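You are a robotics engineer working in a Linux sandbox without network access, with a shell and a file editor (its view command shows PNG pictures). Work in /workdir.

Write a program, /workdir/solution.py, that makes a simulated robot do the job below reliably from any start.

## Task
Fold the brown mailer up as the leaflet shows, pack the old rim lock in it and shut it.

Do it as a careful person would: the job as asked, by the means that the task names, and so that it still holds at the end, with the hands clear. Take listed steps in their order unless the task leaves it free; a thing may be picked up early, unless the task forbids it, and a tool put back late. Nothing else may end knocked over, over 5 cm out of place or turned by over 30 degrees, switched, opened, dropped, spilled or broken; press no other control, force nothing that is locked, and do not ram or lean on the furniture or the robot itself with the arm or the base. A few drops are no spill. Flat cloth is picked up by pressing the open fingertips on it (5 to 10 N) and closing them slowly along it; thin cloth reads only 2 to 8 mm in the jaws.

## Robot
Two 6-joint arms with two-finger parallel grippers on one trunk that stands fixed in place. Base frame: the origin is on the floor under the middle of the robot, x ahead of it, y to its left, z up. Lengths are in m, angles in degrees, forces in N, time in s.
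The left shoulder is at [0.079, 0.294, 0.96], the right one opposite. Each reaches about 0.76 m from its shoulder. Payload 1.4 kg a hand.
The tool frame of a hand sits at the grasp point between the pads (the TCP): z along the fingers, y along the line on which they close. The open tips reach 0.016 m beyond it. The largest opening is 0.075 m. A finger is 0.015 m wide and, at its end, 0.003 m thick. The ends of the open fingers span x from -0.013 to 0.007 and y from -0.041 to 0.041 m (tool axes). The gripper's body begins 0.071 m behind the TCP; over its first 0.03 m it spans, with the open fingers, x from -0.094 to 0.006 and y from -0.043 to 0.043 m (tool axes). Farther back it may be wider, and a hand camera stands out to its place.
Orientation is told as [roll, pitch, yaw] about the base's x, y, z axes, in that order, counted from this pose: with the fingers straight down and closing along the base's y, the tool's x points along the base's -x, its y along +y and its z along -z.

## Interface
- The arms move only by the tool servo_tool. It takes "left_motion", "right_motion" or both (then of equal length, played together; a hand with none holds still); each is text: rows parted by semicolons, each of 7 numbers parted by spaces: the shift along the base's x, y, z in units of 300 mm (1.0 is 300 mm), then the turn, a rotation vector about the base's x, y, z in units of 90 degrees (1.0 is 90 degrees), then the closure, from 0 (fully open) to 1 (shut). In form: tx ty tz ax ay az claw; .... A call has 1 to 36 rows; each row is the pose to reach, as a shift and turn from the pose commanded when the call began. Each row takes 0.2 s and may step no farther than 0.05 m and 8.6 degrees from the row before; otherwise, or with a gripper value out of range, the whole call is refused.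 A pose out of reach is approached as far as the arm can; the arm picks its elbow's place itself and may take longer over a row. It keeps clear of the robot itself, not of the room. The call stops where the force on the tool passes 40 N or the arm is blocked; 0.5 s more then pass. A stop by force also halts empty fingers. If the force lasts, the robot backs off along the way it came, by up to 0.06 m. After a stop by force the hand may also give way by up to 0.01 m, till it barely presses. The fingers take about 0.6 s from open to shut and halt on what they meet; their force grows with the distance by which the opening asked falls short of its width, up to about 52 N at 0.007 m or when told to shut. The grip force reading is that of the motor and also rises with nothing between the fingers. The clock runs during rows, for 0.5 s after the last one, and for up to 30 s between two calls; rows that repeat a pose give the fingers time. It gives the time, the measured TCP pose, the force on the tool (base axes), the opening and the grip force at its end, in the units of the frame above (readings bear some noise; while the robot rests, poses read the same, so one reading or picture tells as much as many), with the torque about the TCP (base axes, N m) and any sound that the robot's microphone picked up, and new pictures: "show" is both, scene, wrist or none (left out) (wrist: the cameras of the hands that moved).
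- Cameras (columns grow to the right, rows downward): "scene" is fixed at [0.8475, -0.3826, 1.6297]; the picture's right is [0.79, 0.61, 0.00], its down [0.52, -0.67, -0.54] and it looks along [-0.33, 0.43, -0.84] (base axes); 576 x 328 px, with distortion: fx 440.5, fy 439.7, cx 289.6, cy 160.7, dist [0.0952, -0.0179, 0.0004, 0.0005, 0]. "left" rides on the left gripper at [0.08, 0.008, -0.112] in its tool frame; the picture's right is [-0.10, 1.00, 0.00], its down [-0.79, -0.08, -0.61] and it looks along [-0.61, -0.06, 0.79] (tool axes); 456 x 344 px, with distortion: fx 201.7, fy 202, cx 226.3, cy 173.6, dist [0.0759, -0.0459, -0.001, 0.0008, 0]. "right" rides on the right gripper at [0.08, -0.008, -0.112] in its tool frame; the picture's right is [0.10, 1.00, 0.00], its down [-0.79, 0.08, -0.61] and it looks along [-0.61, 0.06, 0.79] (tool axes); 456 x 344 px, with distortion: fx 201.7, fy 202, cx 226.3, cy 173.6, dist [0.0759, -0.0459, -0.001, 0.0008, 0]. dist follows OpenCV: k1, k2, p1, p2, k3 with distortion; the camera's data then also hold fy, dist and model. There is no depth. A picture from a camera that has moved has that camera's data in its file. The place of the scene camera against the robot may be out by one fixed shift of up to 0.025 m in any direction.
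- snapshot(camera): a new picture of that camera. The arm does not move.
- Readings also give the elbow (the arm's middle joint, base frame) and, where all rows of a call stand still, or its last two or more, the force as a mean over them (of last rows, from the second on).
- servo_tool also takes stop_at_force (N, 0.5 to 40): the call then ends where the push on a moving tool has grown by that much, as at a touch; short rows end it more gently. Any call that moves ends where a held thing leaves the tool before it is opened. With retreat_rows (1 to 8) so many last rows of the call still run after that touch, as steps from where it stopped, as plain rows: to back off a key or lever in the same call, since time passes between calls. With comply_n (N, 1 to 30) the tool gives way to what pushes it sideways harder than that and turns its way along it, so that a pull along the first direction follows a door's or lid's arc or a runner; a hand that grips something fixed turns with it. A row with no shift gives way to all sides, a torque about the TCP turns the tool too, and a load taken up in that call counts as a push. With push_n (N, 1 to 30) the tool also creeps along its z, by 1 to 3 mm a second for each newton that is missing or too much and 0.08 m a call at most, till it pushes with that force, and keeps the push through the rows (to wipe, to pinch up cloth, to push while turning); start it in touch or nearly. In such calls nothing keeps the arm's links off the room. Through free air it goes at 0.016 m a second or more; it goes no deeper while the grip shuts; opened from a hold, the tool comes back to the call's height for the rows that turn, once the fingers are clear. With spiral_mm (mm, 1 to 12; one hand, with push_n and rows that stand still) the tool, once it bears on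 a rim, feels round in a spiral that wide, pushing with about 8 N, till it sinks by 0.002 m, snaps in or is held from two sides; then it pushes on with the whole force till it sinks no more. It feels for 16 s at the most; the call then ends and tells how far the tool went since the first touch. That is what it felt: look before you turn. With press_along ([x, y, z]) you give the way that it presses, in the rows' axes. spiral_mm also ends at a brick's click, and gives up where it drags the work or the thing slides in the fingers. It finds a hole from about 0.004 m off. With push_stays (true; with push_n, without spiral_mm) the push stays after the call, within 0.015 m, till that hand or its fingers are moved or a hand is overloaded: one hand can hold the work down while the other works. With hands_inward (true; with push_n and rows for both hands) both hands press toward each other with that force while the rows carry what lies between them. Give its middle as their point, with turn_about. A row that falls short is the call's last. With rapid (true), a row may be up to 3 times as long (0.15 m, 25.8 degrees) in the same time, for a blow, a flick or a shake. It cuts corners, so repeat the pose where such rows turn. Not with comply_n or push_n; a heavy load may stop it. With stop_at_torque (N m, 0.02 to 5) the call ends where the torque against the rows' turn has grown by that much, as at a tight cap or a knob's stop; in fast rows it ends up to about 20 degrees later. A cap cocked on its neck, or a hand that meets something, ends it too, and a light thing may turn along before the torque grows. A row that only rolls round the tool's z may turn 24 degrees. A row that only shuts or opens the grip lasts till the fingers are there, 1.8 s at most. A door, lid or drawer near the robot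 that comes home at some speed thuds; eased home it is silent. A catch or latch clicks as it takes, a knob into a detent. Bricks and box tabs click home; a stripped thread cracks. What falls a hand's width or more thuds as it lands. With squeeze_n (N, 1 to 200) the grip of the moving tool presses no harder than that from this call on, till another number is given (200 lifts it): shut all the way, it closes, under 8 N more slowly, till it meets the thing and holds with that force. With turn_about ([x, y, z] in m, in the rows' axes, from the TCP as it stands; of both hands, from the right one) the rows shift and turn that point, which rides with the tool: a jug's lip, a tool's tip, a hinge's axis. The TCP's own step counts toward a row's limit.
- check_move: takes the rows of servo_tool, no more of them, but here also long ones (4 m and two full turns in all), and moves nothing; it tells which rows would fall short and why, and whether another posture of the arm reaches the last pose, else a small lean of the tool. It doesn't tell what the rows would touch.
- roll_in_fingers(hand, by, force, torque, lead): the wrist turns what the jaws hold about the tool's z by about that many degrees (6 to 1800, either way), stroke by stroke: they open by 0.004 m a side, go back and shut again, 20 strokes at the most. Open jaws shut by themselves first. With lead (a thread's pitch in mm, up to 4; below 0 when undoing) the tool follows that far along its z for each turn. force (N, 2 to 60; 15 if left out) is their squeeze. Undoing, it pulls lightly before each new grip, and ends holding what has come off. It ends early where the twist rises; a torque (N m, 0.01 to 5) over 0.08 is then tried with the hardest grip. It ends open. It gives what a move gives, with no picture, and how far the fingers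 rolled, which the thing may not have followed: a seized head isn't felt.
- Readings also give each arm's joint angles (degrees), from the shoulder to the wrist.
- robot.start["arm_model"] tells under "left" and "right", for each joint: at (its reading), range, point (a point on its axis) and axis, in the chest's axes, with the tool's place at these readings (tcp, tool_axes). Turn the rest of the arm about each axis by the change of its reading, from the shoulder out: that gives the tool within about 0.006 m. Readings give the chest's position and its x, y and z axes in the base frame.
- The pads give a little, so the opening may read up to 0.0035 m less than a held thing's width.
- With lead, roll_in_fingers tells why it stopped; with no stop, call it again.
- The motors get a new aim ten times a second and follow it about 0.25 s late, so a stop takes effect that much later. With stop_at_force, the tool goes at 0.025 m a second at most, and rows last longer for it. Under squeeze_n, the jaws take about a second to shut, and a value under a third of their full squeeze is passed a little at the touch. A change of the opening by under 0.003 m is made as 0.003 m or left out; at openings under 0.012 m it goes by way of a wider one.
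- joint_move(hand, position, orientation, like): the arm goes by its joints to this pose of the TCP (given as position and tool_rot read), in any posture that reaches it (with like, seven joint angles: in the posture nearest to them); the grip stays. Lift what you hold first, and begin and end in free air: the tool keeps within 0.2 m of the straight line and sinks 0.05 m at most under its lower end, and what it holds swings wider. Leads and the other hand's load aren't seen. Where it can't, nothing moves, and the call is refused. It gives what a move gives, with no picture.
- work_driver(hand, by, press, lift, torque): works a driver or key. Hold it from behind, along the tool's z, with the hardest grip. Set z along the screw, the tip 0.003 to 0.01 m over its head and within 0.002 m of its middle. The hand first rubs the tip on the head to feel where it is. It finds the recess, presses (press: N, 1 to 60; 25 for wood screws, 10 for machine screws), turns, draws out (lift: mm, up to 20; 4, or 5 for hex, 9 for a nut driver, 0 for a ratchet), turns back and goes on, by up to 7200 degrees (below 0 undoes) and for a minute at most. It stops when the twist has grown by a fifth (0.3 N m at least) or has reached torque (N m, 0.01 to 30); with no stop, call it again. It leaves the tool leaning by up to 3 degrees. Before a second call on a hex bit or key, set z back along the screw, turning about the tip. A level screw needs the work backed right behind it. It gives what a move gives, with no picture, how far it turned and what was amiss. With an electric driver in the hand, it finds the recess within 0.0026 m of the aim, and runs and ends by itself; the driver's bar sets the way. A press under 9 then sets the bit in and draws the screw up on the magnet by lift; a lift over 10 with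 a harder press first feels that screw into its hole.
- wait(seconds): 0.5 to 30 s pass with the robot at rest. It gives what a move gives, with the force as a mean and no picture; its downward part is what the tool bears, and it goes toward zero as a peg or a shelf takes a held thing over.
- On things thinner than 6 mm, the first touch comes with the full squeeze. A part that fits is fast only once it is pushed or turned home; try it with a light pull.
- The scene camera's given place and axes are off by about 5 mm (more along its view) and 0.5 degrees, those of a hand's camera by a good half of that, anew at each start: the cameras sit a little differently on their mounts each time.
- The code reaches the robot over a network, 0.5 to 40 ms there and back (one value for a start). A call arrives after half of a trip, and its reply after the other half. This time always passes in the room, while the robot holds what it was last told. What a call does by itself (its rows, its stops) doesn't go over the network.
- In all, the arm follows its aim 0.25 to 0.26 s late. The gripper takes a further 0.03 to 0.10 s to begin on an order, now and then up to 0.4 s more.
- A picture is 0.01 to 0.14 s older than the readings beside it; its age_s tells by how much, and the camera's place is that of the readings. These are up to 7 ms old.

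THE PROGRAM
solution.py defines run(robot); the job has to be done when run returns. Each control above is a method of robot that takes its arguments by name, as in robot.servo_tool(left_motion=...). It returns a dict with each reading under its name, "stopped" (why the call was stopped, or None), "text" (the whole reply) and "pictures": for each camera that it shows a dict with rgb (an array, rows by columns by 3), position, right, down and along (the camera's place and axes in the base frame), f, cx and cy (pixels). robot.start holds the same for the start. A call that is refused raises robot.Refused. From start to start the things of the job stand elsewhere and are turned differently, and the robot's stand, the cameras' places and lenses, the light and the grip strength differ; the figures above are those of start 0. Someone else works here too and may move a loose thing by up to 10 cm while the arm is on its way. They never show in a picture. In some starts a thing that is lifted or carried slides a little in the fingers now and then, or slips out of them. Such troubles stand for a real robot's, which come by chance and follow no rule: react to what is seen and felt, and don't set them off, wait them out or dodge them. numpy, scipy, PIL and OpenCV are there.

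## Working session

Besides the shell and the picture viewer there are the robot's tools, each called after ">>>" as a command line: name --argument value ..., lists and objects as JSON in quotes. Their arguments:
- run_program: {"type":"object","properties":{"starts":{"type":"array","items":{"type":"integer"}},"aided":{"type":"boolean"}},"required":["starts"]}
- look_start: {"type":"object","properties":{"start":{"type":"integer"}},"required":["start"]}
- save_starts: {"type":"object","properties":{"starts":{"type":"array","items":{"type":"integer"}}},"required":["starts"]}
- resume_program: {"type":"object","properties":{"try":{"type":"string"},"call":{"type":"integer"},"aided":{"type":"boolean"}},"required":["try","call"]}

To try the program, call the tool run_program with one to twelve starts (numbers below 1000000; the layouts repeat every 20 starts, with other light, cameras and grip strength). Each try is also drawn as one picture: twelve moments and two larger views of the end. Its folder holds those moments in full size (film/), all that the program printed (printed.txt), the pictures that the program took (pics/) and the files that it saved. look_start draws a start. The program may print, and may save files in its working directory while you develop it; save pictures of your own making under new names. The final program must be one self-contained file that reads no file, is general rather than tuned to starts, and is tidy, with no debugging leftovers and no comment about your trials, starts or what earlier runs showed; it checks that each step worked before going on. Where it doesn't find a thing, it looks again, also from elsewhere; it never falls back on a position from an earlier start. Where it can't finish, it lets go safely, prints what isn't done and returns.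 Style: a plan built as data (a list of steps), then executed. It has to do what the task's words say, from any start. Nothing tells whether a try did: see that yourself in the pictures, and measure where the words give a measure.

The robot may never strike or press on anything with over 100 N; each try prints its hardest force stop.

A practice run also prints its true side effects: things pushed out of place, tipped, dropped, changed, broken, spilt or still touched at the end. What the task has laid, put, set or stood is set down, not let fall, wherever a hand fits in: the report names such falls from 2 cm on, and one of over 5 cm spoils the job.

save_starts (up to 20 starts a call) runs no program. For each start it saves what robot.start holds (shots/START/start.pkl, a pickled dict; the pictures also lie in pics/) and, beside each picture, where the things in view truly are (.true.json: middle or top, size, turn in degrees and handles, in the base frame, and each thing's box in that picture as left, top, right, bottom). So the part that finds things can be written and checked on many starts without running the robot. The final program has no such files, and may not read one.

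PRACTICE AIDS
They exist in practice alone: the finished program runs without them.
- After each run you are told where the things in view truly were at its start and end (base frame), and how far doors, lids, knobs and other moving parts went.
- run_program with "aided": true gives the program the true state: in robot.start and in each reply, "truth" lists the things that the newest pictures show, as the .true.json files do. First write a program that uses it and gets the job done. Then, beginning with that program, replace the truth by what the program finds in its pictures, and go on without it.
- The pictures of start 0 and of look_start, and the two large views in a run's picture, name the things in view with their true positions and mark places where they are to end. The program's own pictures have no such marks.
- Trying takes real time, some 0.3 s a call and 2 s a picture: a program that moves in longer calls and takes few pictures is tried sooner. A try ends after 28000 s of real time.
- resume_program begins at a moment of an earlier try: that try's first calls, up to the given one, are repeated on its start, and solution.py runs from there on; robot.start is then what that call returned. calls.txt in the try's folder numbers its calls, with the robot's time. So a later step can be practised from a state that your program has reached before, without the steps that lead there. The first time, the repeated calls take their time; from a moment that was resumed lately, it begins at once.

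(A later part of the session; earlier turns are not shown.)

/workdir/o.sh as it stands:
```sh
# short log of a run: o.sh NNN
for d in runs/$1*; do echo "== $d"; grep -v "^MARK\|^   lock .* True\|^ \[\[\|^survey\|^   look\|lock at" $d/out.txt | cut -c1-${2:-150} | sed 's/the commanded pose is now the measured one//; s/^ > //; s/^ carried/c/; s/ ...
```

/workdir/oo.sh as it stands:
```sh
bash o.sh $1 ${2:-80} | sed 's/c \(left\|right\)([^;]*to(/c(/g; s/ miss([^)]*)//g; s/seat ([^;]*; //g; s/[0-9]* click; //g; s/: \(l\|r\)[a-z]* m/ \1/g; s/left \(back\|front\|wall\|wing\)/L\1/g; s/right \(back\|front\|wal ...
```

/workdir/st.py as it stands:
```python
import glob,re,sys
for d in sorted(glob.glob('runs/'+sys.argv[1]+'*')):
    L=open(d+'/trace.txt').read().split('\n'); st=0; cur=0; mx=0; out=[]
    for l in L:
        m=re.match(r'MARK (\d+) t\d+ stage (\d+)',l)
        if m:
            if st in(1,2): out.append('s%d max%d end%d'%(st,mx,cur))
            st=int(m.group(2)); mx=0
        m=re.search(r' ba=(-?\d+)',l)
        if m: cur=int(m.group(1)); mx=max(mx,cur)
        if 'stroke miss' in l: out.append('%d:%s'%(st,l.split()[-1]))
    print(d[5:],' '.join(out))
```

```bash
cd /workdir && cat src/plan.py
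```

```text
# ---------------------------------------------------------------- planning

AMPLE, ENOUGH = 25.0, 8.0
STEPS, LEG = (0.025, 0.025, 15.0), 0.06
NEIGHBOURS = [(1, 0, 0), (-1, 0, 0), (0, 1, 0), (0, -1, 0), (0, 0, 1), (0, 0, -1)]
LENS, SIGHT = np.array([0.08, 0, -0.112]), np.array([-0.34, 0, 0.94])
GAZES = np.array([hand(camera, lean, toward) for camera in range(0, 360, 30) for lean in (0, 15, 30, 45)
                  for toward in range(0, 360 if lean else 1, 30)])


def footprint(*half, height=0):
    """Points within a level outline, of which one half is given in mm."""
    return (spread(both(*half), 50) + (0, 0, height)) / 1000 + (0, 0, TABLE)


BASE = footprint((88, -49), (88, 49))
WHOLE = footprint((110, -97), (193, -45), (193, 45), (131, 80), (116, 173), (73, 236))
LID = footprint((112, 55), (112, 75), height=90)
WALLED = np.vstack([footprint((131, -65), (193, -45), (193, 45), (131, 80)), LID])
TRAY = np.vstack([footprint((92, -55), (105, 90)), LID])


class Option:
    """One way for a hand to do its part: waypoints in the frame of a thing, and how much less it is liked.

    A hand that holds the mailer `keeps` some creases at these angles."""

    def __init__(self, ways, cost=0.0, **keeps):
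        self.ways, self.cost, self.keeps = ways, cost, keeps
        picks = np.unique(np.linspace(0, len(ways) - 1, 9).round().astype(int))
        hardest = [way.but(push=way.push + way.insist * unit(way.push)) for way in ways if way.stay]
        self.keys = [ways[k] for k in picks] + hardest + ways[1:2] * (1 not in picks)
        self.below = [way for way in ways if way.at[2] < 0]

    def mirror(self, x=1, y=1):
        return Option([way.mirror(x, y) for way in self.ways], self.cost)


class Grasp:
    """The options of each hand that takes part in sliding the mailer, and whether they can turn it.

    The mailer `follows` this share of the hands' way along x, along y and in yaw."""

    def __init__(self, hands, cost, turns=True, follows=(1, 1, 1)):
        self.hands = {arm: tuple(options) for arm, options in hands.items()}
        self.cost, self.turns, self.follows = cost, turns, follows


def smoothed(route):
    """The poses of a route with its corners rounded."""
    route = np.array(route)
    route[:, 2] = np.unwrap(route[:, 2], period=360)
    for _ in range(3):
        route[1:-1] = (route[:-2] + 2 * route[1:-1] + route[2:]) / 4
    return route


def off_line(points, a, b):
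    """How far points lie from the line of sight from a to b."""
    along = np.clip(((points - a) * (b - a)).sum(-1, keepdims=True) / ((b - a) ** 2).sum(-1, keepdims=True), 0, 1)
    return np.linalg.norm(points - a - along * (b - a), axis=-1)


def spare(arm, ways, poses, card):
    """Room in mm between an arm at these waypoints, with what it may hold, and the mailer at each of the poses."""
    at = (limbs(arm, *stack(ways)) - (poses * (1, 1, 0))[:, None, None]) @ spin(2, poses[:, 2])[:, None]
    gaps = cKDTree(card).query(at, distance_upper_bound=0.1)[0] - np.maximum(RADII, 0.055)
    return np.minimum(1000 * gaps.min((1, 2)), AMPLE)


def bettered(best, *columns):
    """Row by row the better of two tables, whose first column is the score."""
    rows = np.column_stack(np.broadcast_arrays(*columns))
    return np.where(rows[:, :1] > best[:, :1], rows, best)


def capped(best, room):
    """A table of scores and margins, both lowered where the margin is more than this room."""
    best[:, :2] -= np.maximum(best[:, 1] - room, 0)[:, None]
    return best


class Planner:
    """Finds where the mailer must lie, and which hand does what, for a step to be within reach."""

    def __init__(self, errors, edge, blocks, dislike):
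        self.errors, self.edge, self.blocks, self.dislike = errors, edge, blocks, dislike

    def room(self, arm, ways, poses):
        return room(arm, self.errors[arm], ways, poses, self.blocks)

    def inside(self, points):
        """How far points lie from the table's edge, in mm."""
        return 1000 * (points[..., :2] @ self.edge[:2] - self.edge[2])

    def toll(self, poses, shape):
        """How much it is disliked that the mailer lies near other things, under the robot or over the table's edge."""
        points, over = placed(shape, poses), -self.inside(placed(BASE, poses)).min(-1)
        gaps = [block.distance(points) for block in self.blocks] + [points[..., 0] - 0.1, off_beam(points)]
        toll = np.maximum(15 - 1000 * np.min(gaps, -1), 0).sum(0) / 2 + np.maximum(over + 5, 0) / 10
        balance = np.minimum(self.inside(points.mean(1)) - 45, self.inside(poses) - (75 if shape is TRAY else 35))
        return toll + np.maximum(over - 40, 0) - np.minimum(balance, 0)

    def grid(self, pose):
        """Poses all over the reachable table, with `pose` among them, and its index."""
        lines = [at + step * np.arange(math.ceil((low - at) / step), math.ceil((high - at) / step))
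                 for at, step, low, high in zip(pose, STEPS, np.minimum(pose, (0.22, -0.25, pose[2] - 180)),
                                                np.maximum(pose + 1e-6, (0.6, 0.46, pose[2] + 179)))]
        index = tuple(np.abs(line - at).argmin() for line, at in zip(lines, pose))
        return np.stack(np.meshgrid(*lines, indexing='ij'), -1), index

    def trips(self, pose, shape, grasps, most=180):
        """The poses that the mailer can be slid to, what that costs, and a function that gives a trip's first leg."""
        grid, start = self.grid(pose)
        poses = grid.reshape(-1, 3)
        tolls = self.toll(poses, shape)
        near = np.flatnonzero((tolls < 10 + tolls.reshape(grid.shape[:3])[start]) & (np.abs(poses[:, 2] - pose[2]) <= most))
        best = functools.cache(lambda arm, options: self.holds(arm, options, poses[near]).max(0))
        margins = np.array([np.min([best(*pair) for pair in grasp.hands.items()], 0) for grasp in grasps])
        toll = np.full((len(grasps), len(poses)), np.inf, np.float32)
        toll[:, near] = np.where(margins > 0, 0.5 + np.maximum(15 - margins, 0) / 5 + tolls[near] / 2, np.inf)
        toll = toll.reshape(-1, *grid.shape[:3])
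        change, turning = np.array([(6 + grasp.cost, 0 if grasp.turns else np.inf) for grasp in grasps],
                                   np.float32).T[..., None, None, None]
        change = np.where(np.isfinite(toll), change, np.inf)
        cost, loose = np.full_like(toll, np.inf), np.full(grid.shape[:3], np.inf, np.float32)
        loose[start] = 0
        for _ in range(80):
            wide = np.pad(cost, ((0, 0), (1, 1), (1, 1), (0, 0)), constant_values=np.inf)
            before = np.minimum.reduce([wide[:, 2:, 1:-1], wide[:, :-2, 1:-1], wide[:, 1:-1, 2:], wide[:, 1:-1, :-2],
                                        np.roll(cost, 1, 3) + turning, np.roll(cost, -1, 3) + turning, loose + change])
            if np.array_equal(cost, before + toll):
                break
            cost = before + toll
            loose = np.minimum(loose, cost.min(0))

        def first_leg(index, goal):
            at = np.unravel_index(index, loose.shape)
            while True:
                k, route = cost[(slice(None), *at)].argmin(), [goal]
                while True:
                    steps = [(at[0] + i, at[1] + j, (at[2] + n) % loose.shape[2]) for i, j, n in NEIGHBOURS
                             if 0 <= at[0] + i < loose.shape[0] and 0 <= at[1] + j < loose.shape[1]
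                             and (grasps[k].turns or not n)]
                    step = min(steps, key=lambda entry: cost[k][entry])
                    if loose[at] + change[k][at] <= cost[k][step]:
                        break
                    at = step
                    route.insert(0, grid[at])
                if at == start:
                    return self.along(grasps[k], smoothed([pose, *(route[1:] or route)]))
                goal = grid[at]

        return poses, cost.min(0).ravel(), first_leg

    def along(self, grasp, route):
        """The options of a grasp that take the mailer farthest along a route, the hands' route, and where it gets to."""
        route[:, 2] = route[:, 2] if grasp.turns else route[0, 2]
        route = np.array([np.interp(np.arange(0, len(route) - 0.9, 0.5), range(len(route)), line) for line in route.T]).T
        led = route[0] + (route - route[0]) / grasp.follows
        tips = [options[0].ways[-1].point for options in grasp.hands.values()]
        slip = 1000 * np.linalg.norm(placed(tips, led) - placed(tips, route), axis=-1).max(-1)
        holds = [[(option, margins) for option, margins in zip(options, self.holds(arm, options, led))]
                 for arm, options in grasp.hands.items()]
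        ranked = []
        for options, margins in (zip(*choice) for choice in itertools.product(*holds)):
            least = np.where(slip < 36, np.min(margins, 0), -99)
            if len(options) > 1 and least[0] > -5:
                ends = (stack(option.ways[::3], led) for option in options)
                least = np.minimum(least, arms_apart(*ends).min(-1))
            least = np.minimum.accumulate(np.minimum(least, AMPLE))
            ranked.append((5 * (least > 0).sum() + least.mean() - sum(option.cost for option in options), options, least))
        _, options, least = max(ranked, key=lambda entry: entry[0])
        last = max((least > -3).sum() - 1, 1)
        return dict(zip(grasp.hands, options)), led[last:0:-2][::-1], route[last]

    def margins(self, arm, options, poses):
        near = np.hypot(poses[:, 0] - 0.06, poses[:, 1] - 0.3 * SIDE[arm]) < 0.8
        margins = np.full((len(options), len(poses)), -99.0)
        if near.any():
            margins[:, near] = [np.minimum(self.room(arm, option.keys + option.below, poses[near]),
                                           self.off_edge(option.below, poses[near])) for option in options]
        return margins

    def off_edge(self, ways, poses):
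        """Room in mm between the table's edge and fingers that reach below the table top."""
        if not ways:
            return np.inf
        at = placed(balls(HULL[:2], *stack(ways)).reshape(-1, 3), poses)
        out, up = np.maximum(-self.inside(at), 0), 1000 * np.maximum(at[..., 2] - TABLE, 0)
        return (np.hypot(out, up) - np.tile((15, 20), len(ways))).min(-1)

    def holds(self, arm, options, poses):
        """Like `margins`, but fingers that press down must also be over the table."""
        ends = [option.ways[-1] for option in options]
        over = self.inside(placed([way.point for way in ends], poses)).T
        return np.minimum(self.margins(arm, options, poses), over - [[20 if way.push[2] else -99] for way in ends])

    def rank(self, work, hold, poses):
        """For each pose the best (score, margin, working arm, its option, the other arm's option if it holds)."""
        best = np.full((len(poses), 5), -999.0)
        clear = np.array([[apart(stack(a.keys), stack(b.ways[-1:])).min() + 5 for b in hold] or [AMPLE] for a in work])
        cost = np.add.outer([a.cost + self.dislike[a] for a in work], [b.cost for b in hold] or [0])
        for side, arm in enumerate(SIDE):
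            one = self.margins(arm, work, poses)
            two = self.holds(OTHER[arm], hold, poses) if hold else [AMPLE]
            for i, j in itertools.product(range(len(work)), range(len(two))):
                least = np.minimum(np.minimum(one[i], two[j]), min(clear[i, j], AMPLE))
                some = np.flatnonzero((least - cost[i, j] > best[:, 0]) & (least > -5))
                least = least[some]
                if hold and len(some):
                    ends = stack(work[i].keys[::2], poses[some]), stack(hold[j].ways[-1:], poses[some])
                    least = np.minimum(least, arms_apart(*ends[::SIDE[arm]]).min(-1) + 5)
                best[some] = bettered(best[some], least - cost[i, j], least, side, i, j)
        return best

    def rank_transfer(self, takes, source, puts, poses, card):
        """Like `rank`, for one hand that takes a thing at `source` and puts it down, held alike, in the mailer."""
        best = np.full((len(poses), 5), -999.0)
        for (side, arm), (j, take) in itertools.product(enumerate(SIDE), enumerate(takes)):
            reach = min(self.room(arm, take.ways, source)[0], AMPLE)
            if reach > -5:
                clear = np.minimum(spare(arm, [way.on(source) for way in take.ways[::2]], poses, card), reach)
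                for i in (j, j ^ 1):
                    least = np.minimum(self.room(arm, puts[i].ways, poses), clear)
                    best = bettered(best, least - take.cost, least, side, i, j)
        return best

    def rank_drag(self, options, source, goal, poses, card):
        """Like `rank`, for one hand that drags a thing from `source` to `goal`, clear of the mailer."""
        best, ends = np.full((len(poses), 5), -999.0), np.array([source, source + LEG * unit(goal - source)])
        reach = np.array([self.margins(arm, options, ends).min(-1) for arm in SIDE])
        for side, i in np.argwhere(reach >= min(reach.max() - 3, AMPLE)):
            ways = [options[i].ways[2].on(pose) for pose in np.linspace(source, goal, 3)]
            least = spare(list(SIDE)[side], ways, poses, card) + min(reach[side, i] + 10, 0) * 99
            best = bettered(best, least - options[i].cost, least, side, i, 0)
        return best

    def aside(self, grasps, source, poses, card):
        """The arm, the grasp and the pose with which a thing is put well away from where it lies and from the mailer."""
        spots, best = poses * (1, 1, 0) + (0, 0, TABLE), (0, None, None, None)
        gaps = [block.distance(spots) for block in self.blocks] + [self.inside(spots) / 1000, poses[:, 0] - 0.2]
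        gaps += [cKDTree(card).query(spots)[0], np.linalg.norm((poses - source)[:, :2], axis=1)]
        for arm in SIDE if len(poses) else ():
            reach = np.minimum(self.margins(arm, grasps, poses) - 20, self.margins(arm, grasps, source[None]))
            score = np.where(reach > 0, np.minimum(1000 * np.min(gaps, 0), 200) - 90 + np.minimum(reach, AMPLE), 0)
            k, index = np.unravel_index(score.argmax(), score.shape)
            best = max(best, (score.max(), arm, grasps[k], poses[index]), key=lambda entry: entry[0])
        return best[1:]

    def clearance(self, arm, q, other, card):
        """Room in mm round an arm with joint angles q, given the other hand's pose and points on the mailer."""
        tcp, axes = forward(arm, q)[:2]
        at, radii = np.concatenate([limbs(arm, tcp, axes), balls(JAWS, tcp, axes)], -2), np.append(RADII, JAWS[:, 3])
        gaps = [block.distance(at) for block in self.blocks]
        gaps += [np.where(self.inside(at) > -60, at[..., 2] - TABLE, 1), card.query(at, distance_upper_bound=0.2)[0] - 0.005]
        return np.minimum.reduce([1000 * (np.min(gaps, 0) - radii).min(-1), 3 * margin(arm, self.errors[arm], tcp, axes) + 6,
                                  arms_apart(*((tcp, axes), other)[::SIDE[arm]]) - 25])

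    def route(self, arm, a, b, other, card):
        """Joint angles along a free way from a to b, and the least room on it."""
        card, random, t = cKDTree(card), np.random.default_rng(0), np.linspace(0, 1, 25)[:, None]
        shapes = np.stack([3 * t * (1 - t) ** 2, 3 * t * t * (1 - t)])
        allowance = np.maximum(35 - self.clearance(arm, np.array([a, b]), other, card), 0) * np.hstack([1 - t, t]) ** 6
        bends, best = np.zeros((1, 2, 1, 6)), (-np.inf,)
        for scatter in (30, 30, 20, 12, 6, 0):
            paths = a + (b - a) * t + (bends * shapes).sum(1)
            least = np.minimum(self.clearance(arm, paths, other, card) + allowance.sum(1), 30).min(-1)
            score = least - np.abs(np.diff(paths, axis=1)).sum((1, 2)) / 40
            k = score.argmax()
            best = max(best, (score[k], least[k], paths[k], bends[k]), key=lambda entry: entry[0])
            if best[1] >= 30 and not best[3].any():
                break
            bends = best[3] + random.normal(0, scatter, (120, 2, 1, 6))
        touch = arms_apart(*(forward(arm, best[2][6:])[:2], other)[::SIDE[arm]]).min()
        return best[2], min(best[1], 3 * touch + 12)

    def perches(self, arm, target, others, card, scene):
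        """Joint angles with which the hand's camera sees a point, and how well each keeps out of the way."""
        axes, far = np.repeat(GAZES, 3, 0), np.tile([[0.31], [0.38], [0.45]], (len(GAZES), 1))
        tcp = target - far * (axes @ SIGHT) - axes @ LENS
        some = (margin(arm, self.errors[arm], tcp, axes) > 12) & ((axes @ SIGHT)[:, 2] < -0.55)
        tcp, axes, tall, card = tcp[some], axes[some], card[card[:, 2] > target[2] + 0.04], cKDTree(card)
        q, lens = inverse(arm, tcp, axes)[0], (tcp + axes @ LENS)[:, None]
        least = np.min([self.clearance(arm, q, other, card) for other in zip(*others)], 0)
        sight = off_line(limbs(OTHER[arm], others[0][0], others[1][0]), lens, target).min(-1, initial=0.15)
        shade = off_line(limbs(arm, tcp, axes), scene, target).min(-1, initial=0.17)
        screen = off_line(tall, lens, target).min(-1, initial=0.05) * (target[2] == TABLE)
        score = 3 * np.minimum(least - 35, 0) + 200 * (sight + shade + 4 * screen) - np.maximum(q[:, 0] - 45, 0) / 2
        return q[least > 5], score[least > 5]
```

```bash
cd /workdir && cat src/core.py && ls -d runs/111*
```

```text
"""Folds the brown mailer as its leaflet shows, packs the rim lock in it and shuts it.

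PLAN, at the end, lists the steps. For each one the mailer is slid to where the arms can do it, the hands run
through waypoints given in the mailer's own frame, and the cameras then check how its creases have come to rest.
"""
import collections
import contextlib
import functools
import itertools
import math
import re

import cv2
import numpy as np
from scipy.spatial import cKDTree
from scipy.spatial.transform import Rotation

SIDE = {'left': 1, 'right': -1}
OTHER = {'left': 'right', 'right': 'left'}
TABLE = 0.740
OPEN = 75.0
DOWN = np.diag([-1.0, 1.0, -1.0])


def cs(degrees):
    return np.cos(np.radians(degrees)), np.sin(np.radians(degrees))


def spin(axis, degrees):
    """Rotation matrices about the x (0), y (1) or z (2) axis."""
    c, s = cs(np.asarray(degrees, float))
    m = np.zeros(c.shape + (3, 3))
    i, j = (axis + 1) % 3, (axis + 2) % 3
    m[..., axis, axis] = 1
    m[..., i, i] = m[..., j, j] = c
    m[..., j, i], m[..., i, j] = s, -s
    return m


def turn(vector):
    return Rotation.from_rotvec(np.radians(vector)).as_matrix()


def turn_of(matrix):
    return Rotation.from_matrix(matrix).as_rotvec(degrees=True)


def apply(matrix, vector):
    return (matrix @ np.asarray(vector, float)[..., None])[..., 0]


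def unit(vector):
    vector = np.asarray(vector, float)
    return vector / max(np.linalg.norm(vector), 1e-9)


def wrap(degrees):
    return (degrees + 180) % 360 - 180


def hand(camera, lean=0.0, toward=0.0):
    """Tool axes: the camera faces azimuth `camera`, then the fingers lean to point `toward`."""
    c, s = cs(toward)
    return turn(np.array([s, -c, 0]) * lean) @ spin(2, camera - 180) @ DOWN


def blade(toward, lean, flip, sway=0.0):
    """Tool axes with the flat of the fingers facing azimuth `toward` and leaning to point that way.

    The camera is to the left (flip 1) or right (-1); `sway` leans the hand toward its camera's side."""
    c, s = cs(toward)
    return turn(np.array([s, -c, 0]) * lean) @ hand(toward + 90 * flip, sway, toward - 90 * flip)


# ---------------------------------------------------------------- the arms

# Links in m, joint ranges in degrees, joint stiffness in N m a radian.
UPPER, FORE, WRIST, BEND = 0.2639, 0.2523, 0.074, 13.77
WRIST_AT = np.array([-0.0442, 0, -0.1662])
TIP = np.array([0.0005, 0, 0.0155])
LIMITS = np.array([[-148, 95], [-88, 118], [2, 142], [-88, 88], [2, 178], [-118, 118]], float)
STIFFNESS = np.array([80, 80, 80, 10, 10, 10.0])
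LEAD = 0.1

# A posture in the middle of the reach, an arm's errors before any are measured, and each joint's lag from friction.
MIDDLE = np.array([7, 12, 97, 71, 90, 7.0])
USUAL = np.array([0, 0.6, 0, 0, 0, 0, 0, 0, 1, 0, -1.1, 0])
STICTION = np.array([0.25, 0.7, 0.43, 0.4, 0.4, 0.35])

# Balls (x, y, z, radius) in the tool's frame: those that keep off the robot's body, the hand's, and the open jaws'.
BALLS = np.array([[0, 0, 0, .012], [-.022, 0, -.065, .04], [-.065, 0, -.08, .035], [-.05, 0, -.112, .04],
                  [-.044, 0, -.174, .035], [.085, 0, -.123, .02], [-.004, .05, -.057, .011], [-.004, -.05, -.057, .011],
                  [-.078, .045, -.069, .018], [-.078, -.045, -.069, .018]])
HULL = np.array([[0, 0, .005, .008], [-.012, 0, -.025, .02], [-.022, 0, -.065, .03], [-.078, .022, -.073, .022],
                 [-.078, -.022, -.073, .022], [-.044, 0, -.118, .03], [-.045, 0, -.16, .038], [.086, 0, -.121, .019],
                 [.042, 0, -.122, .012], [-.011, .04, -.078, .012], [-.011, -.04, -.078, .012]])
JAWS = np.array([(x, y * side, z, r) for side in (1, -1)
                 for x, y, z, r in ((0, .04, .008, .01), (-.012, .046, -.028, .016), (-.025, .05, -.062, .018),
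                                    (-.068, .05, -.065, .018))])
RADII = np.append(HULL[:, 3], [0.035, 0.037, 0.051, 0.042, 0.04, 0.045, 0.075, 0.055, 0.05])


def forward(arm, q):
    """TCP, tool axes, and a point on and the direction of each joint's axis."""
    s = SIDE[arm]
    q = np.moveaxis(np.asarray(q, float), -1, 0)
    swing = spin(2, -s * q[0])
    base = np.broadcast_to([0.06, 0.3 * s, 0.96], swing.shape[:-1])
    shoulder = base + 0.02 * swing[..., 0]
    elbow = shoulder + UPPER * (swing @ spin(1, q[1]))[..., 2]
    knuckle = elbow + FORE * (swing @ spin(1, q[1] + q[2] - BEND))[..., 2]
    pitched = swing @ spin(1, q[1] + q[2] + q[3])
    wrist = knuckle + WRIST * pitched[..., 2]
    axes = pitched @ spin(0, -s * (q[4] - 90)) @ spin(2, -s * q[5])
    across = swing[..., 1]
    return (wrist - axes @ WRIST_AT, axes, np.stack([base, shoulder, elbow, knuckle, wrist, wrist], -2),
            np.stack([-s * swing[..., 2], across, across, across, -s * pitched[..., 0], -s * axes[..., 2]], -2))


def inverse(arm, tcp, axes):
    """Joint angles, and by how much the arm is short of being stretched out."""
    s = SIDE[arm]
    w = tcp + axes @ WRIST_AT - [0.06, 0.3 * s, 0.96]
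    swing = np.degrees(np.arctan2(w[..., 1], w[..., 0]))
    m = spin(2, -swing) @ axes
    pitch = np.degrees(np.arctan2(m[..., 0, 2], m[..., 2, 2])) % 360
    m = spin(1, -pitch) @ m
    yaw = np.degrees(np.arctan2(-m[..., 1, 2], m[..., 2, 2]))
    m = spin(0, -yaw) @ m
    roll = np.degrees(np.arctan2(m[..., 1, 0], m[..., 0, 0]))
    c, n = cs(pitch)
    r, z = np.hypot(w[..., 0], w[..., 1]) - 0.02 - WRIST * n, w[..., 2] - WRIST * c
    far = np.hypot(r, z)
    e = np.arccos(np.clip((far ** 2 - UPPER ** 2 - FORE ** 2) / (2 * UPPER * FORE), -1, 1))
    q1 = np.degrees(np.arctan2(r, z) - np.arctan2(FORE * np.sin(e), UPPER + FORE * np.cos(e)))
    q2 = np.degrees(e) + BEND
    return np.stack([-s * swing, q1, q2, pitch - q1 - q2, 90 - s * yaw, -s * roll], -1), UPPER + FORE - far


def deflection(arm, q, point, force):
    """How far the soft joints must be commanded past q to push with `force` at `point`."""
    _, _, origins, axes = forward(arm, q)
    return np.degrees(apply(np.cross(axes, point[..., None, :] - origins), force) / STIFFNESS)


def sag(arm, q):
    """How far the joints give under the hand's weight without the motors seeing it."""
    tcp, axes = forward(arm, q)[:2]
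    return deflection(arm, q, tcp + axes @ (-0.03, 0, -0.095), (0, 0, -0.7))


def foot(arm, errors):
    """How a whole arm is turned and shifted against its readings, which hold best in the middle of its reach.

    The errors are those of the six joints, then a further shift in mm and a turn."""
    lean, (read, true) = turn(errors[9:12]), forward(arm, [MIDDLE, MIDDLE + errors[:6]])[0]
    return lean, read + errors[6:9] / 1000 - lean @ true


def true_pose(arm, errors, q):
    (lean, shift), (tcp, axes) = foot(arm, errors), forward(arm, q + errors[:6])[:2]
    return lean @ tcp + shift, lean @ axes


def motors(arm, errors, tcp, axes):
    """Like `inverse`, for the readings at which the tool truly has this pose."""
    lean, shift = foot(arm, errors)
    q, slack = inverse(arm, (tcp - shift) @ lean, lean.T @ axes)
    return q - errors[:6], slack


def give(arm, way):
    """How many mm the fingertips give for each newton, as a matrix."""
    _, _, origins, axes = forward(arm, way.joints(arm))
    levers = np.cross(axes, way.point - origins)
    return 1000 * levers.T @ (levers / STIFFNESS[:, None])


def balls(shape, tcp, axes):
    return tcp[..., None, :] + shape[..., :3] @ np.swapaxes(axes, -1, -2)


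def off_beam(points):
    """How far points lie from the cross beam that carries the arms."""
    dx, dz = points[..., 0] - 0.153, np.maximum(points[..., 2] - 0.855, 0.805 - points[..., 2])
    return np.hypot(np.maximum(dx, 0), np.maximum(dz, 0)) + np.minimum(np.maximum(dx, dz), 0)


def margin(arm, errors, tcp, axes, gap=OPEN, point=None, force=None):
    """Room in mm before a pose meets the arm's reach or strength, a joint's end or the robot's body."""
    q, slack = motors(arm, errors, tcp, axes)
    tcp, axes = real = forward(arm, q)[:2]
    if np.any(force):
        q = q + deflection(arm, q, point, force)
        tcp, axes = forward(arm, q)[:2]
        slack = np.minimum(slack, (LEAD + 0.028 - np.linalg.norm(tcp - real[0], axis=-1)) / 2)
    at = balls(BALLS + np.multiply.outer(np.subtract(gap, OPEN) / 3000, np.sign(BALLS) * (0, 1, 0, 0)), tcp, axes)
    beam = off_beam(at) - BALLS[:, 3] - 0.018
    shoulder = np.linalg.norm(np.abs(at) - [0.06, 0.3, 0.96], axis=-1) - BALLS[:, 3] - 0.08
    ends = np.minimum(q - LIMITS[:, 0], LIMITS[:, 1] - q).min(-1)
    return np.minimum.reduce([2000 * (slack - 0.003), 1000 * np.minimum(beam, shoulder).min(-1), 3 * (ends - 2)])


def apart(one, two):
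    """Room in mm between two hands, each given as (tcp, axes)."""
    a, b = balls(HULL, *one), balls(HULL, *two)
    gaps = np.linalg.norm(a[..., :, None, :] - b[..., None, :, :], axis=-1) - HULL[:, 3, None] - HULL[:, 3]
    return 1000 * gaps.min((-1, -2))


class Way:
    """A waypoint in mm: where the fingertips are, the tool's axes, the push, and the opening.

    `finger` is -1 or 1 to place one fingertip at the point, 0 to place the middle between them.
    The hand may push up to `insist` newtons harder to get there, and then `stay` so many seconds."""

    def __init__(self, at, axes, push=(0, 0, 0), gap=0.0, finger=0.0, insist=0.0, stay=0.0):
        self.at, self.axes, self.push = np.array(at, float), axes, np.array(push, float)
        self.gap, self.finger, self.insist, self.stay = gap, finger, insist, stay

    def but(self, **changes):
        return Way(**{**self.__dict__, **changes})

    def by(self, *shift):
        return self.but(at=self.at + shift)

    def slack(self):
        return self.but(push=(0, 0, 0), insist=0, stay=0)

    def on(self, pose):
        """From the frame of a thing at pose (x, y, yaw) to the frame of the table."""
        m = spin(2, pose[2])
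        return self.but(at=m @ self.at + [1000 * pose[0], 1000 * pose[1], 0], axes=m @ self.axes, push=m @ self.push)

    def mirror(self, x=1, y=1):
        m = np.diag([x, y, 1.0])
        return self.but(at=m @ self.at, axes=m @ self.axes @ np.diag([1.0, x * y, 1]), push=m @ self.push,
                        finger=self.finger * x * y)

    def about(self, centre, vector):
        m = turn(vector)
        return self.but(at=m @ (self.at - centre) + centre, axes=m @ self.axes)

    def toward(self, other, t):
        def mix(name):
            return getattr(self, name) * (1 - t) + getattr(other, name) * t
        axes = turn(turn_of(other.axes @ self.axes.T) * t) @ self.axes
        return Way(mix('at'), axes, mix('push'), mix('gap'), mix('finger'))

    def holding(self, tcp, axes):
        """The same waypoint with the tool at this pose."""
        point = tcp + axes @ (TIP + [0, self.finger * self.gap / 2000, 0])
        return self.but(at=(point - [0, 0, TABLE]) * 1000, axes=axes)

    def joints(self, arm):
        return inverse(arm, self.tcp, self.axes)[0]

    @property
    def point(self):
        return self.at / 1000 + [0, 0, TABLE]

    @property
    def tcp(self):
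        return self.point - self.axes @ (TIP + [0, self.finger * self.gap / 2000, 0])


class Block:
    """A box on the table that the hands and the mailer keep away from. Its front may rise at a slope."""

    def __init__(self, pose, length, width, height, slope=90):
        self.pose, self.half, self.slope = np.array(pose, float), np.array([length / 2, width / 2, height]), cs(slope)

    def distance(self, points):
        local = (points - [*self.pose[:2], TABLE]) @ spin(2, self.pose[2])
        beyond, (c, s) = np.abs(local) - self.half, self.slope
        beyond[..., 1] = np.maximum(beyond[..., 1], local[..., 2] * c - (local[..., 1] + self.half[1]) * s)
        return np.linalg.norm(np.maximum(beyond, 0), axis=-1) + np.minimum(beyond.max(-1), 0)


def placed(points, poses):
    """Points (n, 3) in metres, seen from each of the poses (x, y, yaw)."""
    poses = np.atleast_2d(poses)
    return np.asarray(points) @ np.swapaxes(spin(2, poses[:, 2]), -1, -2) + (poses * [1, 1, 0])[:, None]


def room(arm, errors, ways, poses, blocks=()):
    """The least margin along the ways, for each pose (x, y, yaw) of the frame they are given in."""
    poses = np.atleast_2d(poses)
    tcp, axes = stack(ways, poses)
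    least = margin(arm, errors, tcp, axes, [way.gap for way in ways], placed([way.point for way in ways], poses),
                   placed([way.push for way in ways], poses * [0, 0, 1])).min(-1)
    some = least > -20
    at = limbs(arm, tcp[some], axes[some])[..., :14, :]
    for block in blocks:
        least[some] = np.minimum(least[some], 1000 * (block.distance(at) - RADII[:14]).min((-1, -2)))
    return least


def stack(ways, poses=None):
    """The tool's poses at these waypoints, if need be for each pose of the frame they are given in."""
    tcp, axes = np.array([way.tcp for way in ways]), np.array([way.axes for way in ways])
    return (tcp, axes) if poses is None else (placed(tcp, poses), spin(2, poses[:, 2])[:, None] @ axes)


def limbs(arm, tcp, axes):
    """The centres of balls that cover the hand, the wrist's motor, the forearm and the upper arm."""
    _, _, origins, directions = forward(arm, inverse(arm, tcp, axes)[0])
    shoulder, elbow, knuckle, wrist = (origins[..., k, :] for k in range(1, 5))
    motor, fore = SIDE[arm] * directions[..., 4, :], (elbow - knuckle) / FORE
    ridge = np.cross(directions[..., 2, :], fore)
    centres = [wrist + 0.07 * motor + 0.1 * (wrist - knuckle), wrist + 0.067 * motor - 0.28 * (wrist - knuckle), knuckle]
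    centres += [knuckle + along * fore + up * ridge
                for along, up in ((.051, .013), (.109, .028), (.165, .036), (.222, .038))]
    centres += [elbow + t * (shoulder - elbow) for t in (0.2, 0.55)]
    return np.concatenate([balls(HULL, tcp, axes), np.stack(centres, -2)], -2)


def arms_apart(left, right):
    """Room in mm between the whole arms, each given as (tcp, axes) in the base frame."""
    gaps = np.linalg.norm(limbs('left', *left)[..., None, :] - limbs('right', *right)[..., None, :, :], axis=-1)
    return 1000 * (gaps - RADII[:, None] - RADII).min((-1, -2)) - 10
runs/111_start420
runs/111_start424
runs/111_start426
runs/111_start428
runs/111_start435
runs/111_start436
runs/111_start437
runs/111_start438
runs/111_start441
runs/111_start453
```

```bash
cd /workdir && cat src/rig.py
```

```text
SHORT = r'(left|right) hand out of reach.*?\(row (\d+):.*?short by ([\d.]+) m'


class Trouble(Exception):
    """Something did not go as planned."""


class Arms:
    """Moves the hands along waypoints, making up for the arms' errors, friction and softness."""

    def __init__(self, robot):
        self.robot, self.last, self.clicks, self.adrift, self.shortfall = robot, robot.start, 0, set(), 0.0
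        self.errors = dict.fromkeys(SIDE, USUAL)
        self.heading = {arm: np.zeros(6) for arm in SIDE}
        self.command = {arm: self.reading(arm) for arm in SIDE}
        self.aim = {arm: self.where(arm, Way((0, 0, 0), DOWN, gap=OPEN)) for arm in SIDE}

    def reading(self, arm):
        axes = Rotation.from_euler('xyz', self.last[arm + '_tool_rot'], degrees=True).as_matrix() @ DOWN
        return np.array(self.last[arm + '_position'], float), axes

    def pose(self, arm):
        q = inverse(arm, *self.reading(arm))[0]
        return true_pose(arm, self.errors[arm], q + sag(arm, q))

    def where(self, arm, like=None):
        like = like or self.aim[arm]
        return like.slack().holding(*self.pose(arm))

    def width(self, arm):
        return 1000 * self.last[arm + '_width']

    def go(self, paths, step=30.0, swing=7.0, dwell=0, lead=LEAD, laden=False, **options):
        """Both hands run through their waypoints together, at most `step` mm and `swing` degrees a row."""
        paths = {arm: [self.aim[arm]] + ([ways] if isinstance(ways, Way) else list(ways))
                 for arm, ways in paths.items()}
        rows = {arm: [] for arm in paths}
        for legs in zip(*map(itertools.pairwise, paths.values())):
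            count = max(math.ceil(max(1000 * np.linalg.norm(b.tcp - a.tcp) / step,
                                      np.linalg.norm(turn_of(b.axes @ a.axes.T)) / swing, 0.2)
                                  + np.linalg.norm(b.push - a.push) / 4 - 0.1) for a, b in legs)
            for arm, (a, b) in zip(paths, legs):
                rows[arm] += [a.toward(b, (i + 1) / count) for i in range(count)]
        orders = self.split({arm: self.orders(arm, ways + ways[-1:] * dwell, lead) for arm, ways in rows.items()})
        self.aim.update({arm: ways[-1] for arm, ways in rows.items()})
        self.shortfall = 0.0
        while any(orders.values()):
            done = self.send({arm: some[:36] for arm, some in orders.items()}, laden, options)
            orders = self.split({arm: some[done:] for arm, some in orders.items()})

    def track(self, paths, within=3.0, **options):
        """Like `go`, but the first hand insists and stays where its waypoints say. Tells its last miss in mm."""
        arm, first, extra, miss = next(iter(paths)), 0, np.zeros(3), np.zeros(3)
        for k, way in enumerate(paths[arm]):
            if way.insist or k + 1 == len(paths[arm]):
                some = {each: ways[first:k + 1] for each, ways in paths.items()}
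                extra, first = extra * 0.6 * (first == k and way.insist > 0), k + 1
                some[arm][-1] = way.but(push=way.push + extra)
                self.go(some, **options)
                for _ in range(max(4, round(0.6 * way.insist)) if way.insist else 0):
                    miss = way.at - self.where(arm).at
                    if np.linalg.norm(miss) > within:
                        extra = extra + 0.7 * np.linalg.solve(give(arm, way) + np.eye(3), miss)
                        extra *= min(1, way.insist / np.linalg.norm(extra))
                        lead = min(options.get('lead', LEAD), LEAD + 0.005 - np.linalg.norm(miss) / 1000)
                        self.go({arm: way.but(push=way.push + extra)}, **{**options, 'lead': max(lead, 0.06)})
                if way.stay:
                    self.go({arm: self.aim[arm]}, dwell=round(5 * way.stay))
                    miss = way.at - self.where(arm).at
        return np.linalg.norm(miss)

    def grip(self, arm, gap, force=200):
        """Moves only the fingers, till they come to rest. Tells their opening."""
        self.aim[arm] = self.aim[arm].but(gap=gap)
        for _ in range(4):
            before = self.width(arm)
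            self.send({arm: [(*self.command[arm], 1 - gap / OPEN)]}, False, {'squeeze_n': force})
            if abs(self.width(arm) - before) < 0.7 or abs(self.width(arm) - gap) < 3.5:
                break
        return self.width(arm)

    def relax(self, arm):
        """Takes the place where the hand is as its aim."""
        self.aim[arm] = self.where(arm)
        if arm in self.adrift:
            self.command[arm] = self.reading(arm)
            self.settle(arm)

    def settle(self, arm):
        """Tells the arm its pose outright, if a call was cut short or the hand is not where it should be."""
        if arm in self.adrift or math.dist(self.where(arm).at, self.aim[arm].at) > 15:
            tcp, axes = self.command[arm]
            rot = Rotation.from_matrix(axes @ DOWN).as_euler('xyz', degrees=True)
            like = np.insert(inverse(arm, tcp, axes)[0], 2, 0)
            with contextlib.suppress(self.robot.Refused):
                self.last = self.robot.joint_move(hand=arm, position=list(tcp), orientation=list(rot), like=list(like))
                self.adrift.discard(arm)

    def orders(self, arm, ways, lead):
        """The poses to command, at most `lead` beyond the hand: it counts as blocked if it trails them by much more."""
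        before, orders = self.aim[arm].joints(arm), []
        for way in ways:
            q = way.joints(arm)
            self.heading[arm] = np.clip(self.heading[arm] + (q - before) / 0.2, -1, 1)
            before = q
            bend = deflection(arm, q, way.point, way.push)
            bend *= lead / max(math.dist(forward(arm, q + bend)[0], way.tcp), lead)
            q = motors(arm, self.errors[arm], way.tcp, way.axes)[0] - sag(arm, q) + STICTION * self.heading[arm] + bend
            orders.append((*forward(arm, q)[:2], float(np.clip(1 - way.gap / OPEN, 0, 1))))
        return orders

    def split(self, orders):
        """Divides the rows that step farther than a row may."""
        done = {arm: [(*self.command[arm], None)] for arm in orders}
        for row in zip(*orders.values()):
            legs = [(done[arm][-1], order) for arm, order in zip(orders, row)]
            count = 1 + int(max(max(np.linalg.norm(b[0] - a[0]) / 0.049, np.linalg.norm(turn_of(b[1] @ a[1].T)) / 8.4)
                                for a, b in legs))
            for arm, (a, b) in zip(orders, legs):
                done[arm] += [(a[0] + (b[0] - a[0]) * t, turn(turn_of(b[1] @ a[1].T) * t) @ a[1], b[2])
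                              for t in np.arange(1, count + 1) / count]
        return {arm: some[1:] for arm, some in done.items()}

    def send(self, orders, laden, options):
        """Plays the rows, and tells how many of them are done with."""
        motions = {}
        for arm, some in orders.items():
            tcp, axes = self.command[arm]
            rows = [(*(p - tcp) / 0.3, *turn_of(m @ axes.T) / 90, claw) for p, m, claw in some]
            motions[arm + '_motion'] = ';'.join(' '.join('%.6f' % x for x in row) for row in rows)
        self.last = self.robot.servo_tool(**motions, **options)
        stop, text = self.last['stopped'], self.last['text']
        self.clicks += 'heard: click' in text
        short = {arm: (int(row), float(by)) for arm, row, by in re.findall(SHORT, text)}
        done = min([row for row, _ in short.values()] + [36])
        for arm, some in orders.items():
            tcp, axes, _ = some[:done][-1]
            if arm in short:
                tcp = tcp + short[arm][1] * unit(self.reading(arm)[0] - tcp)
            self.command[arm] = tcp, axes
        self.command.update({arm: self.reading(arm) for arm in SIDE if stop})
        self.adrift |= set(SIDE if stop else short)
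        self.shortfall += sum(by for _, by in short.values())
        if self.shortfall > 0.025:
            raise Trouble('a pose was out of reach')
        if stop and (laden or 'left the tool' not in stop):
            raise Trouble(stop)
        return max(int(re.search(r'row (\d+)', stop)[1]) - 1, 1) if stop else done
```

```bash
cd /workdir && grep -n -i "other arm" -r runs/111_start441/out.txt | head; bash oo.sh 111 2>/dev/null | grep -A60 start441 | tail -30
```

```text
92:    738 left : row 4 (row 4: the arm would meet the other arm; short by 0.004 m and 0.0 degrees) (37 25 0 93 68 118 31) (57 -8 0 121 20 88 -92)
93:    739 left : row 1 (row 1: the arm would meet the other arm; short by 0.013 m and 0.0 degrees) (37 25 0 93 68 118 31) (57 -8 0 121 20 88 -92)
94:    740 left : row 1 (row 1: the arm would meet the other arm; short by 0.015 m and 0.0 degrees) (37 25 0 93 68 118 31) (57 -8 0 121 20 88 -92)
95:    741 left : row 1 (row 1: the arm would meet the other arm; short by 0.016 m and 0.0 degrees) (37 25 0 93 68 118 31) (57 -8 0 121 20 88 -92)
96:    742 left : row 1 (row 1: the arm would meet the other arm; short by 0.016 m and 0.0 degrees) (37 25 0 93 68 118 31) (57 -8 0 121 20 88 -92)
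97:    743 left : row 1 (row 1: the arm would meet the other arm; short by 0.016 m and 0.0 degrees) (37 25 0 93 68 118 31) (57 -8 0 121 20 88 -92)
99:    748 left : row 1 (row 1: the arm would meet the other arm; short by 0.023 m and 0.0 degrees) (37 25 0 93 68 118 31) (57 -8 0 121 20 88 -92)
100:    749 left : row 1 (row 1: the arm would meet the other arm; short by 0.035 m and 0.0 degrees) (37 25 0 93 68 118 31) (57 -8 0 121 20 88 -92)
104:    761 left : row 4 (row 4: the arm would meet the other arm; short by 0.005 m and 0.0 degrees) (37 25 0 93 68 118 30) (56 -6 0 120 19 88 -93)
105:    762 left : row 1 (row 1: the arm would meet the other arm; short by 0.014 m and 0.0 degrees) (37 25 0 93 68 118 30) (56 -6 0 120 19 88 -93)
== runs/111_start441
c(335 215 -8); crease r25 0/3; front wall r25 0/3; 78 stopped in row 1 (right hand): the arm was blocked (hand on something out; TROUBLE 78 stopped in row 1 (right hand): the arm was blocked (hand on something; front wall r25 2/3; c(415 213 6); TROUBLE 151 may be in the way; c(440 223 21); c(477 227 9); c(428 218 9); c(479 222 9); back wall l7 19/36; c(391 259 -83); Rback r25 5/18; Rfront r22 6/10; Lback l25 5/8; Lfront l25 7/8; Rwall r20 2/10; c(370 231 -113); Lwall l15 4/13; pack l14 9/8; Rwing r25 2/9; c(372 291 -249); Lwing r25 0/3; c(376 258 -189); tuck flap l25 4/0; shut l25 4/None; 738 left : row 4 (row 4: the arm would meet the other arm;  short by 0.004 m ; 739 left : row 1 (row 1: the arm would meet the other arm;  short by 0.013 m ; 740 left : row 1 (row 1: the arm would meet the other arm;  short by 0.015 m ; 741 left : row 1 (row 1: the arm would meet the other arm;  short by 0.016 m ; 742 left : row 1 (row 1: the arm would meet the other arm;  short by 0.016 m ; 743 left : row 1 (row 1: the arm would meet the other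 arm;  short by 0.016 m ; TROUBLE 743 did not follow; 748 left : row 1 (row 1: the arm would meet the other arm;  short by 0.023 m ; 749 left : row 1 (row 1: the arm would meet the other arm;  short by 0.035 m ; shut l25 4/None; 761 left : row 4 (row 4: the arm would meet the other arm;  short by 0.005 m ; 762 left : row 1 (row 1: the arm would meet the other arm;  short by 0.014 m ; 763 left : row 1 (row 1: the arm would meet the other arm;  short by 0.015 m ; 764 left : row 1 (row 1: the arm would meet the other arm;  short by 0.015 m ; 765 left : row 1 (row 1: the arm would meet the other arm;  short by 0.014 m ; 766 left : row 1 (row 1: the arm would meet the other arm;  short by 0.014 m ; TROUBLE 766 did not follow; 771 left : row 1 (row 1: the arm would meet the other arm;  short by 0.023 m ; 772 left : row 1 (row 1: the arm would meet the other arm;  short by 0.035 m ; shut l25 4/None; 784 left : row 5 (row 5: the arm would meet the other arm;  short by 0.008 m ; 785 left : row 1 (row 1: the arm would meet the other arm;  short by 0.01 m a; 786 left : row 1 (row 1: the arm would meet the other arm;  short by 0.011 m ; 787 left : row 1 (row 1: the arm would meet the other arm;  short by 0.012 m ; 788 left : row 1 (row 1: the arm would meet the other arm;  short by 0.012 m ; press home l25 0/None; END t1257 real2216 [] ; 
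== runs/111_start453
c(473 179 -87); c(469 186 -72); c(471 156 -51); c(383 157 -51); crease r15 29/3; front wall r10 29/3; 166 stopped in row 1 (right hand): the arm was blocked (hand on something ou; TROUBLE 166 stopped in row 1 (right hand): the arm was blocked (hand on somethin; front wall r14 36/3; c(491 166 48); back wall l25 8/37; back wall l17 14/42; c(453 152 -101); Rback r25 5/0; Lfront l25 0/5; Rfront r25 6/17; Lback l25 5/5; Lwall l25 0/13; Rwall r25 4/10; pack r25 7/6; TROUBLE 611 stopped in row 5 (right hand): the held thing left the tool;  the com; pack r25 7/6; c(438 183 -265); Lwing r25 0/3; c(436 30 -293); Rwing l25 0/6; tuck flap r25 3/0; shut r25 3/None; press home l25 0/None; END t1317 real2332 [] ; 
111_start420 s1 max43 end13 s2 max15 end15
111_start424 s1 max36 end15
111_start426 s1 max42 end17 4:23
111_start428 1:9 s1 max34 end14
111_start435 1:7 s1 max35 end14
111_start436 1:7 s1 max36 end15
111_start437 1:8 s1 max34 end14 4:26
111_start438 s1 max44 end18
111_start441 1:9 s1 max36 end15
111_start453 s1 max42 end16
```

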